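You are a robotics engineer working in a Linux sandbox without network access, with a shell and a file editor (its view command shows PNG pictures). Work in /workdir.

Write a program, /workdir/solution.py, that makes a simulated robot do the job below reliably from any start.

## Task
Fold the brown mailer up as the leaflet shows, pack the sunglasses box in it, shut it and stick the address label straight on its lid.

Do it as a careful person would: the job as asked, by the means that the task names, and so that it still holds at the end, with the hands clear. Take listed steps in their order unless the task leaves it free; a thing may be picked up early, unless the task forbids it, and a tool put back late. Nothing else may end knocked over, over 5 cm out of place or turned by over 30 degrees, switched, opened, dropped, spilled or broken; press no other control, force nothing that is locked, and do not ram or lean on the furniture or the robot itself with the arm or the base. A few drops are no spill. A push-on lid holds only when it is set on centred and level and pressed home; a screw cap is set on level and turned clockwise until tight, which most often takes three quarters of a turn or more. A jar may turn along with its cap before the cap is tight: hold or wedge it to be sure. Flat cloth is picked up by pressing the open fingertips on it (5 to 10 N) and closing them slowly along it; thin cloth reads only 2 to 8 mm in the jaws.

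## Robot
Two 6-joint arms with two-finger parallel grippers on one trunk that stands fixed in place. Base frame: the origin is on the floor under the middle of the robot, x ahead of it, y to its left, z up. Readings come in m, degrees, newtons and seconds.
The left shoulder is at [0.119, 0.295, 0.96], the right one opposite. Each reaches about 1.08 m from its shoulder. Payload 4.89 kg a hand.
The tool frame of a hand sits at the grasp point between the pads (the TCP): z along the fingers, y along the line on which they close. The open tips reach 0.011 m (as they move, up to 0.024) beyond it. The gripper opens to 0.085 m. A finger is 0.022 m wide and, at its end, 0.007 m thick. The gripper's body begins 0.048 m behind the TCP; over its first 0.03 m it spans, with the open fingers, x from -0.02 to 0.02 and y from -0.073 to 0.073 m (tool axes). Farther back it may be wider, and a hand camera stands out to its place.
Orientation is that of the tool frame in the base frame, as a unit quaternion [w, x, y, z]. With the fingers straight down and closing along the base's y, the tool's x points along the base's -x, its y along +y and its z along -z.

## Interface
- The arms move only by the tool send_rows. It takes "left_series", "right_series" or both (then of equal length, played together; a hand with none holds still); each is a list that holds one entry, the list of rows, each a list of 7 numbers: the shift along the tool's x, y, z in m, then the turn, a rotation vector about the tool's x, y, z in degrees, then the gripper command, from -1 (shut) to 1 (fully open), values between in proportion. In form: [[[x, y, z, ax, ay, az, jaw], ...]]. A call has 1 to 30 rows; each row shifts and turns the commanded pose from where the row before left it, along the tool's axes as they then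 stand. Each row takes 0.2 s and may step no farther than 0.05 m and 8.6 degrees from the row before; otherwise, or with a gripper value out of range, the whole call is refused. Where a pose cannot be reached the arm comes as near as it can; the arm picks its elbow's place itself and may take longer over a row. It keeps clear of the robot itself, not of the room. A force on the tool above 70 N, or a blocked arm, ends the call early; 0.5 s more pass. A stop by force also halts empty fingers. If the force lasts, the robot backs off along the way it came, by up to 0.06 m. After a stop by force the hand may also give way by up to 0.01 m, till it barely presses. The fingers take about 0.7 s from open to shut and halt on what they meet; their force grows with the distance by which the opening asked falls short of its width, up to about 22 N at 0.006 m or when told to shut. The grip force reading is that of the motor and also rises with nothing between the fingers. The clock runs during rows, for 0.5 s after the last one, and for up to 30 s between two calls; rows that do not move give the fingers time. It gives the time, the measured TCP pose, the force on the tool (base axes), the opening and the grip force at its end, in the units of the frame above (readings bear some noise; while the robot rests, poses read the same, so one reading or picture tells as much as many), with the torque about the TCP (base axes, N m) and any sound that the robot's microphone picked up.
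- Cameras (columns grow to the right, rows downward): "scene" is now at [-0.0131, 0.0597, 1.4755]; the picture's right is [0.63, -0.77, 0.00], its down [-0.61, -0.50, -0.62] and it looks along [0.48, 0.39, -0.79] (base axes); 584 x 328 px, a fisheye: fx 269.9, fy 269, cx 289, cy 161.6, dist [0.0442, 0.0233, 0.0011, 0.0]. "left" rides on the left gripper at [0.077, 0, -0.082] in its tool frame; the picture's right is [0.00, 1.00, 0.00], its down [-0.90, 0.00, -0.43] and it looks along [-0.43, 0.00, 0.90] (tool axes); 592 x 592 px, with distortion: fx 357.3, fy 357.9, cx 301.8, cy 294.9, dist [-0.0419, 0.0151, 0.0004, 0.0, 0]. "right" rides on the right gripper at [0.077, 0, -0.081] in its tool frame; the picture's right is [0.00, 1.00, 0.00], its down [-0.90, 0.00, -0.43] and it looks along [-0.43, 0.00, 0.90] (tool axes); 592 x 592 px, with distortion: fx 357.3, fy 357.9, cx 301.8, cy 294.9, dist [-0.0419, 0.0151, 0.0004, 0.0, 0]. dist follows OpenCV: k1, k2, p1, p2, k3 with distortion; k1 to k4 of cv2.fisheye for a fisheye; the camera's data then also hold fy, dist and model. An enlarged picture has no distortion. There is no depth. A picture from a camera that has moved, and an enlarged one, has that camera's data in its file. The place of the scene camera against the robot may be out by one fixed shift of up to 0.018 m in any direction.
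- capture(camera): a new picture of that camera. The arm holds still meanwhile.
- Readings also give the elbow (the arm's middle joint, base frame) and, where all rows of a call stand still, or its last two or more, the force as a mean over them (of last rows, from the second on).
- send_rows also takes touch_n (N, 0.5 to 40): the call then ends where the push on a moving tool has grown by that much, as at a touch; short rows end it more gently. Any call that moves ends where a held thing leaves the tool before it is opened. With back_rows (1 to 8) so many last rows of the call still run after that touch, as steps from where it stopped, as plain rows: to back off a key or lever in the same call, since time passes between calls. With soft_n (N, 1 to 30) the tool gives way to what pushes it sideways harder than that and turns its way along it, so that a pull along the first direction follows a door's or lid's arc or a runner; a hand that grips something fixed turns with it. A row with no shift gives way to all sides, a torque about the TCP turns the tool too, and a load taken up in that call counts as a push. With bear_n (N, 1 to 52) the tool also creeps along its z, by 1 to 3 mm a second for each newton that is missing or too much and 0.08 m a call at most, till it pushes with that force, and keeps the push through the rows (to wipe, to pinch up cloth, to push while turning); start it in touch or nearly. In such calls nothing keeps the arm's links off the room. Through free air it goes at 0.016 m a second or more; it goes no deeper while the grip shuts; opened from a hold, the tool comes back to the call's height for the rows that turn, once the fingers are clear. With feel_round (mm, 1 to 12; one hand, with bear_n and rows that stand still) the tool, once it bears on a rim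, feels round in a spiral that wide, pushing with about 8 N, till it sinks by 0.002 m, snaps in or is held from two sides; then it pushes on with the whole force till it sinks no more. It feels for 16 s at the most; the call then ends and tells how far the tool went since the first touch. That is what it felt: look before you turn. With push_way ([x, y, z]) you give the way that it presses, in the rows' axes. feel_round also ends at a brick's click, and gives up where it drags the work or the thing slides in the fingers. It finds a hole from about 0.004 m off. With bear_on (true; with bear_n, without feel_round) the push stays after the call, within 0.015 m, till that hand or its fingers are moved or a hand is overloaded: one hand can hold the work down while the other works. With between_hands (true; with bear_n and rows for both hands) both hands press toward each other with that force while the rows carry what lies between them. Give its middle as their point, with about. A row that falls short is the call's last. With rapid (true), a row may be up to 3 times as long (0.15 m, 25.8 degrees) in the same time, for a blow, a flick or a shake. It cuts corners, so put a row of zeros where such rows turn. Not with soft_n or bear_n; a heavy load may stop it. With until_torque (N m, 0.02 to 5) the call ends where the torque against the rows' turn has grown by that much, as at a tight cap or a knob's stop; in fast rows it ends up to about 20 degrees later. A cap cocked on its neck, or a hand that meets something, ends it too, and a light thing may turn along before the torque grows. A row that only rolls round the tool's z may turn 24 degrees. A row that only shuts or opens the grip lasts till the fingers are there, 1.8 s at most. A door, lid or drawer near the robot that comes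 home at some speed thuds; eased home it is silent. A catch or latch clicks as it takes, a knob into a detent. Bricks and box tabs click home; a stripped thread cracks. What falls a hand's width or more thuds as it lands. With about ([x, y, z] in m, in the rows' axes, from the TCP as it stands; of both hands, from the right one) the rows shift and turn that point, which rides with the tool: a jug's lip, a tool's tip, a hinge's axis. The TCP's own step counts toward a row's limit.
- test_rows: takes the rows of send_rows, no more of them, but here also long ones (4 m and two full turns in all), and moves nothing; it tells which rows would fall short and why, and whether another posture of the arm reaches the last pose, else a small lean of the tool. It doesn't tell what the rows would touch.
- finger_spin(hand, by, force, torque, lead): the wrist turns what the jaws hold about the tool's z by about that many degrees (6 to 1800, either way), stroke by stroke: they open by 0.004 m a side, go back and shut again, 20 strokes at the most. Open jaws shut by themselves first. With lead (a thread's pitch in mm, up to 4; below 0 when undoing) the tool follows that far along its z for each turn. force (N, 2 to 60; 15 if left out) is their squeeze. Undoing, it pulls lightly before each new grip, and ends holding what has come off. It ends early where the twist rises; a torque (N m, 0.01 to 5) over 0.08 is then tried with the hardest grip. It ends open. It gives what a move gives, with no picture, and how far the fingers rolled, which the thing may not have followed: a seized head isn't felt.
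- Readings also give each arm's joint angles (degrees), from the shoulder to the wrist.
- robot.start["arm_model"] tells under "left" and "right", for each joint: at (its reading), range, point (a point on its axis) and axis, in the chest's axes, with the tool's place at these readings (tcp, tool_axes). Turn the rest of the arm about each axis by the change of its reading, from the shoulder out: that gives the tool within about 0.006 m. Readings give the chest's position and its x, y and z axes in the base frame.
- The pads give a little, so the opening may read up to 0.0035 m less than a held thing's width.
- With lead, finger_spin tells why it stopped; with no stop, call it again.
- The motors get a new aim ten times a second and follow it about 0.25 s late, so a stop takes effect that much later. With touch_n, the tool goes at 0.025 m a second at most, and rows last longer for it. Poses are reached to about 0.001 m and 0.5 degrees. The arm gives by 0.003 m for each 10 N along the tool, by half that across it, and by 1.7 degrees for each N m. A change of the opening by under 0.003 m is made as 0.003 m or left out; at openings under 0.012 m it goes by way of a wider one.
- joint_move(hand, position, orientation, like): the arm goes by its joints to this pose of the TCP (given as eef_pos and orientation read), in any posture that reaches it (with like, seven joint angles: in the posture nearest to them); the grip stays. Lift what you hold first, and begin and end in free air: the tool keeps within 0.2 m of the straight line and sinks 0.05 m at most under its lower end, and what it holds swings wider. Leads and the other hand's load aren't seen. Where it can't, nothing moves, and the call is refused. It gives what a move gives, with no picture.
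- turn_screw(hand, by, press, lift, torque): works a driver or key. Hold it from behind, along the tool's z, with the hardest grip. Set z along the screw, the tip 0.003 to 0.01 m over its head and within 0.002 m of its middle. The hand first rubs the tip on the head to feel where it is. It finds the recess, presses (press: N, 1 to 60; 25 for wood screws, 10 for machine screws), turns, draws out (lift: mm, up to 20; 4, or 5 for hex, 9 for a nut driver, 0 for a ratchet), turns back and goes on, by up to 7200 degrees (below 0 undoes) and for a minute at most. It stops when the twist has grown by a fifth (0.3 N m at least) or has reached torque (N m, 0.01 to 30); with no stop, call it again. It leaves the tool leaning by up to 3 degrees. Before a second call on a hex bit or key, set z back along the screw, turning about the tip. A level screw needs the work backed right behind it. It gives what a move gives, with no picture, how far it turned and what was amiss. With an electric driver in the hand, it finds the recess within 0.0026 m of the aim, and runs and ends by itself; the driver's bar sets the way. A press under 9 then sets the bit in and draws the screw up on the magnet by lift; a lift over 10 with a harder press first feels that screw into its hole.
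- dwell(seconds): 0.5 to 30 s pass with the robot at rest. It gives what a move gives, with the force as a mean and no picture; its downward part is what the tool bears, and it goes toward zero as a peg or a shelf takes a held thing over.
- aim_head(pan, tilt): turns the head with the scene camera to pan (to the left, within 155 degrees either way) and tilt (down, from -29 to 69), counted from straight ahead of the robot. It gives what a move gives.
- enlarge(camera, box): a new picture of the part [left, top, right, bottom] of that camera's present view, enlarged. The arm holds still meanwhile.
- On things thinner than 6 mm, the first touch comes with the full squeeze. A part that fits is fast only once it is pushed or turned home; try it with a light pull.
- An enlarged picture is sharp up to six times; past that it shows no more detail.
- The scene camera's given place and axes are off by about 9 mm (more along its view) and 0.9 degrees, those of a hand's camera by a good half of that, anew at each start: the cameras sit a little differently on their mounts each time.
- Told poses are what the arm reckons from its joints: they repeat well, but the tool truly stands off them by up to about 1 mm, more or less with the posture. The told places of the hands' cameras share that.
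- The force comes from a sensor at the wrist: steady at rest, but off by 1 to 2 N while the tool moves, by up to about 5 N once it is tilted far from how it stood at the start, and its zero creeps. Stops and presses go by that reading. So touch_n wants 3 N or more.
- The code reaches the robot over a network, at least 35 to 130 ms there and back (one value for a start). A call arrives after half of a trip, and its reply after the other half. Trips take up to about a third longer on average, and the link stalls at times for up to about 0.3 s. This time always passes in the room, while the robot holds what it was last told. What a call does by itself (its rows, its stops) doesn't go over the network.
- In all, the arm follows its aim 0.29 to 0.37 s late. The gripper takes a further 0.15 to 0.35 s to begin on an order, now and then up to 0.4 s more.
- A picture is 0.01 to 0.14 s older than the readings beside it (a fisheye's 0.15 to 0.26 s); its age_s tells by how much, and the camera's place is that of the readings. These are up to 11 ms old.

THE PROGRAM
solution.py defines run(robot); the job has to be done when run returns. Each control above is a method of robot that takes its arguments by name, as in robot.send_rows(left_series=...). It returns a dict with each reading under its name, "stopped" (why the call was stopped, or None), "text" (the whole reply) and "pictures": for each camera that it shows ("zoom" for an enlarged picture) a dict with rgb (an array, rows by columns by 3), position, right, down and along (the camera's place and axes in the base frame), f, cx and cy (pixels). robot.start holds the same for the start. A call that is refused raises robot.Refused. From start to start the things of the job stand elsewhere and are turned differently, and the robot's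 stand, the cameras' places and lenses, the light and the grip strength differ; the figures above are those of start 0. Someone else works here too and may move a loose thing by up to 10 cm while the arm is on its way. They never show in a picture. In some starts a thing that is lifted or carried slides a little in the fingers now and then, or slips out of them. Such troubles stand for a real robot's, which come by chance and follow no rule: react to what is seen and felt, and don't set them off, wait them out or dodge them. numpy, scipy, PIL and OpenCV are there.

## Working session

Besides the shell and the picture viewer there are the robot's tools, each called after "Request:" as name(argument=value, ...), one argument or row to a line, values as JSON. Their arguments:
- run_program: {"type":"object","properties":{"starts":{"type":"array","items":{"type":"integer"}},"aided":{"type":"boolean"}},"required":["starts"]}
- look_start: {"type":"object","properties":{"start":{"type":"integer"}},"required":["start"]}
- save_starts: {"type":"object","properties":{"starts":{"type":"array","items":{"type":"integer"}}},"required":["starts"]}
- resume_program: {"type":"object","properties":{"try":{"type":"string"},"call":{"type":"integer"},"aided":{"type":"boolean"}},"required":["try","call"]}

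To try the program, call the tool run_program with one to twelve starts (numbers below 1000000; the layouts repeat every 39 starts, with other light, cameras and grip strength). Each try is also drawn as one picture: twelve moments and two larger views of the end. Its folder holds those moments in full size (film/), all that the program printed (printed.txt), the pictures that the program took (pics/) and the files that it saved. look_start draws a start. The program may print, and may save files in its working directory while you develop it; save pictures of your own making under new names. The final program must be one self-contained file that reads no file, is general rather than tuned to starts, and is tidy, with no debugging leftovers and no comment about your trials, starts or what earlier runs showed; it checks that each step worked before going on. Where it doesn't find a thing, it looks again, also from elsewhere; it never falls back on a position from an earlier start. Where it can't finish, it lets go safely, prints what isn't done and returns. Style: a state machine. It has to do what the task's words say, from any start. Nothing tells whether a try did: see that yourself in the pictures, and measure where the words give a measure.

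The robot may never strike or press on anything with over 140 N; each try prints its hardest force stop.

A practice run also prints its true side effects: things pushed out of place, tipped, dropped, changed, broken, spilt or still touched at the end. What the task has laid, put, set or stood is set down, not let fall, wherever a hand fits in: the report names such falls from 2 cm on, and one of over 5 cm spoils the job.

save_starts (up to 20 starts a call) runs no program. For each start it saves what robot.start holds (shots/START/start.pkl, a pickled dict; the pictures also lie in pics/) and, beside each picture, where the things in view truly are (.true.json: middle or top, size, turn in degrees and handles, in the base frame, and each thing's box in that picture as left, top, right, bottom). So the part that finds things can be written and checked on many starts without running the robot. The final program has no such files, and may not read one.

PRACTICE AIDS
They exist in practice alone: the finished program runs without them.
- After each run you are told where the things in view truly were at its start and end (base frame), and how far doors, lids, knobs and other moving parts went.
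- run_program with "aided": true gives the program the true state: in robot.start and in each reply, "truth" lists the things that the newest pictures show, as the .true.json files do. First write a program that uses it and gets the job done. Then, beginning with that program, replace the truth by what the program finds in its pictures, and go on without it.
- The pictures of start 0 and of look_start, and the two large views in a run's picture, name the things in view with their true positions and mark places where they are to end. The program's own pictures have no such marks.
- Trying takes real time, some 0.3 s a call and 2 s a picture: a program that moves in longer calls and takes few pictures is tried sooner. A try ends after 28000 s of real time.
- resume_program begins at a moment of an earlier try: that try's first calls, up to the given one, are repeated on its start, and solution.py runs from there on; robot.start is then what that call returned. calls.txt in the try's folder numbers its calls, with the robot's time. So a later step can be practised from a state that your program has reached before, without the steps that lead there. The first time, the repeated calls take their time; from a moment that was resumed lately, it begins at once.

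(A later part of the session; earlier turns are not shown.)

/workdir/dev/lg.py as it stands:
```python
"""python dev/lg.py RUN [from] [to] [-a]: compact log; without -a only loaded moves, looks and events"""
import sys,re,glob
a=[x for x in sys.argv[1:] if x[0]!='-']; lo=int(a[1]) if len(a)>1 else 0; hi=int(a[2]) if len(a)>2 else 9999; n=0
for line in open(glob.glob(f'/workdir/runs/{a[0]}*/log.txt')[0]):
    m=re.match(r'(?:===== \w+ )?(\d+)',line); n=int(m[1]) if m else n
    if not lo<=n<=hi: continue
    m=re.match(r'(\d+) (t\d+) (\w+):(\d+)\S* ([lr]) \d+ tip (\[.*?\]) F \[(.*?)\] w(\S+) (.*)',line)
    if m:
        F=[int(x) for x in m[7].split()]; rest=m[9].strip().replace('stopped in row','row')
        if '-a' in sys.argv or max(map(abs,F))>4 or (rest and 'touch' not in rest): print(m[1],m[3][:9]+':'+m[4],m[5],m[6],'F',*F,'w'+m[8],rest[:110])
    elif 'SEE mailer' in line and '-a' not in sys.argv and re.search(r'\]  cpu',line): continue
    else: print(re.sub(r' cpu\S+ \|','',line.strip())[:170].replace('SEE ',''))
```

Request:
run_program(
  starts=[31,56],
)

```text
start 31: the program ran to its end; ended at 395 s after 236 calls; force stops 0; side effects: none; picture: runs/046_start31/film.png
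truly, at the start (base frame, m): brown mailer middle [0.618, -0.133, 0.741], turned -80.0 degrees; sunglasses box middle [0.541, -0.482, 0.758], turned -125.0 degrees; brown mailer inside top [0.622, -0.132, 0.743], turned -80.0 degrees; address label middle [0.752, -0.464, 0.815], turned -97.0 degrees; brown mailer left outer wall middle [0.595, -0.004, 0.741], turned to -0.0 degrees (shut 90.0, open 0.0); brown mailer left front ear middle [0.509, -0.028, 0.741], turned to -0.0 degrees (shut 90.0, open 0.0); brown mailer left wall top middle [0.589, 0.03, 0.741], turned to 0.0 degrees (shut 90.0, open 0.0); brown mailer left inner wall middle [0.584, 0.064, 0.741], turned to 0.0 degrees (shut 90.0, open 0.0); brown mailer left back ear middle [0.685, 0.002, 0.741], turned to 0.0 degrees (shut 90.0, open 0.0); ear grip middle [0.613, 0.143, 0.764], turned -90.0 degrees; brown mailer front wall middle [0.529, -0.148, 0.741], turned to 0.0 degrees (shut 90.0, open 0.0); brow pad middle [0.543, 0.143, 0.754], turned -90.0 degrees; side shield middle [0.686, 0.143, 0.772], turned -90.0 degrees; brown mailer back wall middle [0.707, -0.117, 0.741], turned to -0.0 degrees (shut 90.0, open 0.0); brown mailer left lid wing middle [0.776, 0.007, 0.741], turned to 0.0 degrees (shut 90.0, open 0.0); ear grip middle [0.613, 0.229, 0.764], turned -90.0 degrees
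truly, at the end (base frame, m): brown mailer middle [0.487, -0.139, 0.742], turned -90.0 degrees; sunglasses box middle [0.541, -0.482, 0.758], turned -125.0 degrees; brown mailer inside top [0.491, -0.139, 0.743], turned -90.0 degrees; address label middle [0.752, -0.464, 0.815], turned -97.0 degrees; brown mailer tuck flap middle [0.577, -0.139, 0.945], turned to 1.2 degrees (shut 90.0, open 0.0); brown mailer lid middle [0.564, -0.139, 0.861], turned to -0.2 degrees (shut 90.0, open 0.0); brown mailer right lid wing middle [0.564, -0.249, 0.861], turned to 0.0 degrees (shut 90.0, open 0.0); brown mailer left lid wing middle [0.564, -0.028, 0.861], turned to -0.7 degrees (shut 90.0, open 0.0); brown mailer front wall middle [0.422, -0.139, 0.772], turned to 80.0 degrees (shut 90.0, open 0.0); brown mailer back wall middle [0.55, -0.139, 0.773], turned to 81.1 degrees (shut 90.0, open 0.0); brown mailer right front ear middle [0.42, -0.26, 0.771], turned to -5.9 degrees (shut 90.0, open 0.0); brow pad middle [0.543, 0.229, 0.754], turned -90.0 degrees; brown mailer right back ear middle [0.567, -0.253, 0.769], turned to -40.8 degrees (shut 90.0, open 0.0)
truly, parts that move: brown mailer left outer wall turns from 90 (shut) to 0 (open) degrees: -0 at the start, -1.6 to 0.1 on the way, 0.1 at the end; brown mailer left front ear turns from 90 (shut) to 0 (open) degrees: -0 at the start, -16.9 to -0 on the way, -5.9 at the end; brown mailer left wall top turns from 90 (shut) to 0 (open) degrees: 0 at the start, -0.6 to 0.5 on the way, -0.5 at the end; brown mailer left inner wall turns from 90 (shut) to 0 (open) degrees: 0 at the start, 0 to 0.8 on the way, 0.5 at the end; brown mailer left back ear turns from 90 (shut) to 0 (open) degrees: 0 at the start, -72.6 to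 0 on the way, -41.1 at the end; brown mailer front wall turns from 90 (shut) to 0 (open) degrees: 0 at the start, -1.1 to 142.4 on the way, 80 at the end; brown mailer back wall turns from 90 (shut) to 0 (open) degrees: -0 at the start, -0.7 to 160.5 on the way, 81.1 at the end; brown mailer left lid wing turns from 90 (shut) to 0 (open) degrees: 0 at the start, -5 to 0 on the way, -0.7 at the end
0 survey; 20 make_room; 20 align; 54 lift_back; 77 raise_back; 103 raise_front; TROUBLE the right hand did not land where it should
raise_front: the right hand did not land where it should
110 recover; 119 align; 131 raise_front; TROUBLE the mailer is not to be seen
raise_front: the mailer is not to be seen
142 recover; 152 align; 152 raise_front; 176 present_side; TROUBLE the fingers met the front wall from above
present_side: the fingers met the front wall from above
185 recover; 192 present_side; TROUBLE the mailer is not to be seen
present_side: the mailer is not to be seen
196 recover; 203 present_side; TROUBLE the mailer is not to be seen
present_side: the mailer is not to be seen
207 recover; 214 present_side; TROUBLE the mailer is not to be seen
present_side: the mailer is not to be seen
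218 recover; 225 present_side; TROUBLE the mailer is not to be seen
present_side: the mailer is not to be seen
229 recover; Not done: folding the mailer, packing the sunglasses box, shutting the mailer, sticking the label on

start 56: the program ran to its end; ended at 578 s after 379 calls; force stops 0; side effects: po mailer on the floor; picture: runs/046_start56/film.png
truly, at the start (base frame, m): brown mailer middle [0.748, 0.467, 0.741], turned 18.0 degrees; sunglasses box middle [0.774, 0.187, 0.758], turned -34.0 degrees; brown mailer inside top [0.747, 0.47, 0.743], turned 18.0 degrees; address label middle [0.897, 0.263, 0.815], turned -70.0 degrees; ear grip middle [0.438, 0.641, 0.764], turned -45.0 degrees; brow pad middle [0.389, 0.591, 0.754], turned -45.0 degrees; side shield middle [0.49, 0.693, 0.772], turned -45.0 degrees; brown mailer left back ear middle [0.605, 0.514, 0.741], turned to 0.0 degrees (shut 90.0, open 0.0); brown mailer left lid wing middle [0.588, 0.604, 0.741], turned to 0.0 degrees (shut 90.0, open 0.0); brown mailer left inner wall middle [0.559, 0.405, 0.741], turned to 0.0 degrees (shut 90.0, open 0.0); left sport temple middle [0.543, 0.753, 0.816], turned -45.0 degrees; brown mailer left wall top middle [0.591, 0.416, 0.741], turned to 0.0 degrees (shut 90.0, open 0.0); brown mailer left outer wall middle [0.624, 0.427, 0.741], turned to -0.0 degrees (shut 90.0, open 0.0); ear grip middle [0.378, 0.701, 0.764], turned -45.0 degrees; brow pad middle [0.328, 0.652, 0.754], turned -45.0 degrees; side shield middle [0.43, 0.753, 0.772], turned -45.0 degrees
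truly, at the end (base frame, m): brown mailer middle [0.233, 0.332, 0.001], turned 3.0 degrees; sunglasses box middle [0.819, 0.142, 0.758], turned -34.0 degrees; brown mailer inside top [0.233, 0.336, 0.003], turned 3.0 degrees; address label middle [0.897, 0.263, 0.815], turned -70.0 degrees
truly, parts that move: brown mailer left back ear turns from 90 (shut) to 0 (open) degrees: 0 at the start, -73.1 to 0.1 on the way, -39.5 at the end; brown mailer left lid wing turns from 90 (shut) to 0 (open) degrees: 0 at the start, 0 to 0 on the way, 0 at the end; brown mailer left inner wall turns from 90 (shut) to 0 (open) degrees: 0 at the start, 0 to 0 on the way, -0 at the end; brown mailer left wall top turns from 90 (shut) to 0 (open) degrees: 0 at the start, 0 to 0 on the way, -0 at the end; brown mailer left outer wall turns from 90 (shut) to 0 (open) degrees: -0 at the start, -0 to 0.5 on the way, 0.5 at the end; brown mailer back wall turns from 90 (shut) to 0 (open) degrees: -0 at the start, -0.7 to 160.8 on the way, 77.6 at the end; brown mailer lid turns from 90 (shut) to 0 (open) degrees: -0 at the start, -0.6 to 11.7 on the way, -0.6 at the end; brown mailer right back ear turns from 90 (shut) to 0 (open) degrees: 0 at the start, -73.1 to 0 on the way, -39.5 at the end
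0 survey; 20 make_room; 32 make_room; 32 align; 110 lift_back; TROUBLE the back wall did not come up
lift_back: the back wall did not come up
132 recover; 141 align; 153 lift_back; 175 raise_back; 201 raise_front; TROUBLE the left hand did not land where it should
raise_front: the left hand did not land where it should
208 recover; 217 align; 229 raise_front; 253 present_side; TROUBLE the fingers met the front wall from above
present_side: the fingers met the front wall from above
262 recover; 269 present_side; TROUBLE the fingers met the front wall from above
present_side: the fingers met the front wall from above
278 recover; 285 present_side; TROUBLE the fingers met the front wall from above
present_side: the fingers met the front wall from above
294 recover; 301 present_side; TROUBLE the front wall is not between the fingers
present_side: the front wall is not between the fingers
312 recover; the mailer is not to be seen; looking again
the mailer is not to be seen; looking again
the mailer is not to be seen; looking again
TROUBLE looking from other sides did not help
recover: looking from other sides did not help
327 recover; the mailer is not to be seen; looking again
the mailer is not to be seen; looking again
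the mailer is not to be seen; looking again
TROUBLE looking from other sides did not help
recover: looking from other sides did not help
340 recover; the mailer is not to be seen; looking again
the mailer is not to be seen; looking again
the mailer is not to be seen; looking again
TROUBLE looking from other sides did not help
recover: looking from other sides did not help
353 recover; the mailer is not to be seen; looking again
the mailer is not to be seen; looking again
the mailer is not to be seen; looking again
TROUBLE looking from other sides did not help
recover: looking from other sides did not help
366 recover; the mailer is not to be seen; looking again
the mailer is not to be seen; looking again
the mailer is not to be seen; looking again
TROUBLE looking from other sides did not help
recover: looking from other sides did not help
Not done: folding the mailer, packing the sunglasses box, shutting the mailer, sticking the label on
```

```bash
cd /workdir; python dev/lg.py 046_start31 98 197 -a
```

```text
98 raise_bac:1309 r [30 161 192] F 0 0 0 w0.0 
101 mailer [-467 26 0] back125 l-backear-30 r-backear-33 r-wing2
102 raise_bac:1314 r [60 0 319] F 0 0 0 w0.0 
103 raise_bac:1315 l [-211 -27 138] F 1 -1 0 w0.0 
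===== raise_front 103
104 raise_fro:1333 l [-106 -163 137] F 1 -3 0 w0.0 
105 hover:1084 r [96 -7 122] F 0 2 1 w0.0 
108 mailer [-469 27 0] back131 l-backear-3 r-backear-3 r-wing0
109 hold_down:1100 r [82 11 67] F 0 1 1 w0.0 
110 hold_down:1100 r [77 18 51] F 0 1 3 w0.0 row 7 touch
TROUBLE raise_front the right hand did not land where it should
===== recover 110
111 free_hand:1009 l [-103 -164 137] F 1 -3 0 w14.1 
112 free_hand:1010 l [-112 -195 200] F 1 -3 0 w14.1 
113 free_hand:1009 r [77 18 51] F 0 1 1 w14.1 
114 free_hand:1010 r [113 -29 199] F 0 1 0 w14.1 
115 stand_off:1109 l [-398 -47 425] F 4 1 -2 w85.1 
116 sight:1115 r [44 -4 446] F 0 0 0 w84.7 
119 mailer [-468 26 1] back133
===== align 119
PLAN slide_blank [-464 35 0]
120 hover:1084 r [46 -40 181] F 0 1 1 w0.0 
123 mailer [-469 27 1] 
124 slide_bla:1222 r [17 -3 68] F 0 1 1 w0.0 
125 slide_bla:1222 r [1 19 6] F -1 1 2 w0.0 row 20 touch
126 slide_bla:1223 r [1 19 5] F 0 0 14 w0.0 
127 slide_bla:1224 r [8 30 5] F -2 -5 15 w0.0 
128 slide_bla:1225 r [44 -12 145] F 0 2 1 w0.0 
131 mailer [-463 38 1] 
===== raise_front 131
132 raise_fro:1333 l [-105 -162 142] F 1 -3 0 w0.0 
133 hover:1084 r [96 -6 121] F -1 1 1 w0.0 
136 mailer [-464 39 1] 
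137 hold_down:1100 r [82 12 66] F 0 1 1 w0.0 
138 hold_down:1100 r [67 32 6] F 0 2 2 w0.0 row 19 touch
139 hold_down:1100 r [67 32 5] F 0 -3 38 w0.0 
TROUBLE raise_front the mailer is not to be seen
===== recover 142
143 free_hand:1009 l [-104 -164 142] F 1 -3 0 w14.1 
144 free_hand:1010 l [-111 -192 200] F 1 -3 -1 w14.1 
145 free_hand:1009 r [67 33 3] F 2 -1 32 w16.7 
146 free_hand:1010 r [86 9 72] F -1 1 1 w14.1 row 4 (right hand): the held thing left the tool; the commanded pose is now the measured one
147 free_hand:1010 r [116 -30 200] F 0 2 0 w14.1 
148 stand_off:1109 l [-403 -58 425] F 4 1 -2 w85.1 
149 sight:1115 r [43 -16 447] F 0 0 0 w85.1 
152 mailer [-462 37 1] back128
===== align 152
===== raise_front 152
153 raise_fro:1333 l [-105 -162 142] F 1 -3 0 w0.0 
154 hover:1084 r [96 -8 123] F 0 2 1 w0.0 
157 mailer [-463 38 1] back133 tuck-4 r-wing2
158 hold_down:1100 r [82 10 68] F 0 1 1 w0.0 
159 hold_down:1100 r [66 32 6] F -1 2 3 w0.0 row 20 touch
160 hold_down:1100 r [66 32 5] F 0 -3 38 w0.0 
163 mailer [-464 39 1] back131
164 raise_fro:1335 l [-45 -123 -28] F 1 -3 0 w0.0 
165 raise_fro:1337 l [-45 -21 31] F 2 -11 8 w0.0 
166 raise_fro:1337 l [-45 -21 31] F 1 -10 8 w0.0 
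167 raise_fro:1337 l [-45 -20 31] F 2 -10 8 w0.0 
168 raise_fro:1338 l [-45 -21 30] F 2 -11 8 w0.0 
169 raise_fro:1338 l [-45 -21 30] F 2 -10 8 w0.0 
170 raise_fro:1340 l [-45 -93 37] F 1 -3 0 w0.0 
173 mailer [-463 41 -1] front118 l-frontear-12
174 raise_fro:1345 l [-43 -136 137] F 1 -4 -1 w0.0 
175 stand_off:1109 l [-402 -71 425] F 4 1 -2 w85.1 
176 raise_fro:1347 r [102 -12 136] F -1 2 0 w0.0 
===== present_side 176
177 hover:1084 r [39 -103 133] F 0 1 0 w43.6 
180 mailer [-462 40 -1] back133 l-frontear-14
181 take_hold:1362 r [39 -65 76] F 0 1 0 w43.6 
184 mailer [-462 38 -1] l-frontear-10
185 take_hold:1365 r [40 -37 60] F 0 1 3 w44.0 row 12 touch
TROUBLE present_side the fingers met the front wall from above
===== recover 185
186 free_hand:1009 r [40 -37 63] F -1 1 2 w58.1 
187 free_hand:1010 r [71 -37 199] F 0 1 0 w58.1 
188 stand_off:1109 l [-404 -68 425] F 4 2 -2 w85.1 
189 sight:1115 r [44 -15 447] F 0 1 0 w85.1 
192 mailer [-462 39 -0] front116 back128 tuck-2 l-frontear-16 l-backear-60 l-wing-2 r-frontear-17
===== present_side 192
193 hover:1084 r [40 -104 139] F -1 1 0 w43.6 
TROUBLE present_side the mailer is not to be seen
===== recover 196
197 free_hand:1009 r [41 -104 141] F -1 1 0 w57.6 
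```

```bash
cd /workdir && python dev/lg.py 046_start56 106 132 -a; echo ...;  python dev/lg.py 046_start56 196 209 -a; echo ...; python dev/lg.py 046_start56 224 263 -a; echo ...; python dev/lg.py 046_start56 301 313 -a
```

```text
106 slide_bla:1224 l [-33 0 2] F 5 4 16 w0.0 
107 slide_bla:1225 l [-35 -3 144] F 0 0 -1 w0.0 
110 mailer [-465 33 1] 
===== lift_back 110
111 lift_back:1261 l [-97 286 126] F 1 -2 -1 w0.0 
112 hover:1084 r [70 -130 138] F 0 0 0 w0.0 
115 mailer [-465 33 1] 
116 lift_back:1263 l [-105 291 8] F 1 -2 -1 w0.0 
117 lift_back:1264 r [25 -86 18] F 0 0 1 w0.0 
120 mailer [-466 33 1] 
121 lift_back:1266 r [25 -85 -10] F 0 0 2 w0.0 
122 lift_back:1267 l [-73 268 9] F 1 -1 -1 w0.0 
123 lift_back:1268 r [24 -85 33] F 0 0 0 w0.0 
124 lift_back:1269 r [12 13 38] F 0 0 0 w0.0 
125 lift_back:1269 r [2 24 6] F 0 0 2 w0.0 row 12 touch
126 lift_back:1269 r [2 24 5] F 0 -5 31 w0.0 
127 lift_back:1270 l [-80 145 177] F 0 -2 -1 w0.0 
128 lift_back:1271 l [-77 263 41] F 0 -2 0 w0.0 
129 lift_back:1272 l [-110 286 40] F 1 -3 -1 w0.0 
130 lift_back:1273 r [29 -4 83] F 0 0 0 w0.0 
132 mailer [-462 26 -3] back3 lid-3
TROUBLE lift_back the back wall did not come up
===== recover 132
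...
196 raise_bac:1309 l [-30 162 192] F 1 0 0 w0.0 
199 mailer [-463 28 -2] back100 r-backear-42
200 raise_bac:1314 l [-61 0 319] F 2 0 -1 w0.0 
201 raise_bac:1315 r [210 -28 133] F 0 0 -1 w0.0 
===== raise_front 201
202 raise_fro:1333 r [106 -162 134] F 0 0 -1 w0.0 
203 hover:1084 l [-96 -7 121] F 0 -1 1 w0.0 
206 mailer [-463 28 -2] back99 lid2 l-backear-43 r-backear-44
207 hold_down:1100 l [-82 11 67] F 0 -1 2 w0.0 
208 hold_down:1100 l [-78 18 51] F 0 -1 2 w0.0 row 8 touch
TROUBLE raise_front the left hand did not land where it should
===== recover 208
209 free_hand:1009 r [106 -162 134] F 0 -1 -1 w14.1 
...
224 slide_bla:1223 l [-1 18 6] F 0 -2 14 w0.0 
225 slide_bla:1224 l [-5 30 6] F 2 -6 13 w0.0 
226 slide_bla:1225 l [-40 -13 144] F 1 -1 1 w0.0 
229 mailer [-464 39 -2] back95
===== raise_front 229
230 raise_fro:1333 r [106 -163 142] F -1 0 -1 w0.0 
231 hover:1084 l [-97 -7 121] F 1 -1 1 w0.0 
234 mailer [-465 40 -2] 
235 hold_down:1100 l [-82 11 66] F 1 -1 2 w0.0 
236 hold_down:1100 l [-67 32 6] F 1 0 3 w0.0 row 19 touch
237 hold_down:1100 l [-67 31 5] F -1 -4 36 w0.0 
240 mailer [-464 40 -3] back93
241 raise_fro:1335 r [47 -125 -28] F 0 -1 -1 w0.0 
242 raise_fro:1337 r [45 -21 31] F -1 -8 5 w0.0 
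243 raise_fro:1337 r [45 -21 31] F -1 -7 5 w0.0 
244 raise_fro:1337 r [45 -21 31] F -1 -7 5 w0.0 
245 raise_fro:1338 r [45 -22 30] F -1 -6 6 w0.0 
246 raise_fro:1338 r [45 -22 30] F -2 -6 6 w0.0 
247 raise_fro:1340 r [45 -93 36] F -1 0 -1 w0.0 
250 mailer [-463 42 -1] front120 l-frontear-7 r-frontear-8
251 raise_fro:1345 r [43 -136 136] F -1 0 -1 w0.0 
252 stand_off:1109 r [77 -330 424] F -1 0 -2 w85.1 
253 raise_fro:1347 l [-103 -14 137] F 1 -1 0 w0.0 
===== present_side 253
254 hover:1084 l [-39 -104 132] F 1 0 0 w44.0 
257 mailer [-463 42 -1] r-frontear-5
258 take_hold:1362 l [-40 -66 76] F 1 -1 0 w44.0 
261 mailer [-464 37 -1] front122 l-frontear-5 r-frontear-3
262 take_hold:1365 l [-39 -35 62] F 1 -2 3 w44.4 row 12 touch
TROUBLE present_side the fingers met the front wall from above
===== recover 262
263 free_hand:1009 l [-40 -34 64] F 2 -1 2 w58.5 
...
301 mailer [-463 11 -5] front116 l-frontear-10
===== present_side 301
302 hover:1084 l [-41 -104 138] F 1 0 0 w44.4 
305 mailer [-464 12 -6] l-frontear-7
306 take_hold:1362 l [-40 -65 81] F 1 -1 0 w44.4 
309 mailer [-464 5 -5] l-frontear-4
310 take_hold:1365 l [-40 -37 29] F 1 -1 0 w42.5 
311 take_hold:1367 l [-47 -58 29] F 2 -1 0 w14.4 
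312 take_hold:1368 l [-48 -58 30] F 2 -1 0 w0.0 
TROUBLE present_side the front wall is not between the fingers
===== recover 312
313 free_hand:1009 l [-47 -58 29] F 1 -1 0 w14.1 
```

```bash
cd /workdir && wc -l src/*.py && ls runs | tail -20
```

```text
  184 src/a_geometry.py
  237 src/b_hand.py
  463 src/c_vision.py
  954 src/d_job.py
 1838 total
037_start2
038_start29
038_start3
038_start31
039_start17
039_start18
039_start3
039_start34
040_start2
041_start2
042_start0
042_start8
043_start11
043_start31
044_start39
044_start41
045_start42
045_start56
046_start31
046_start56
```

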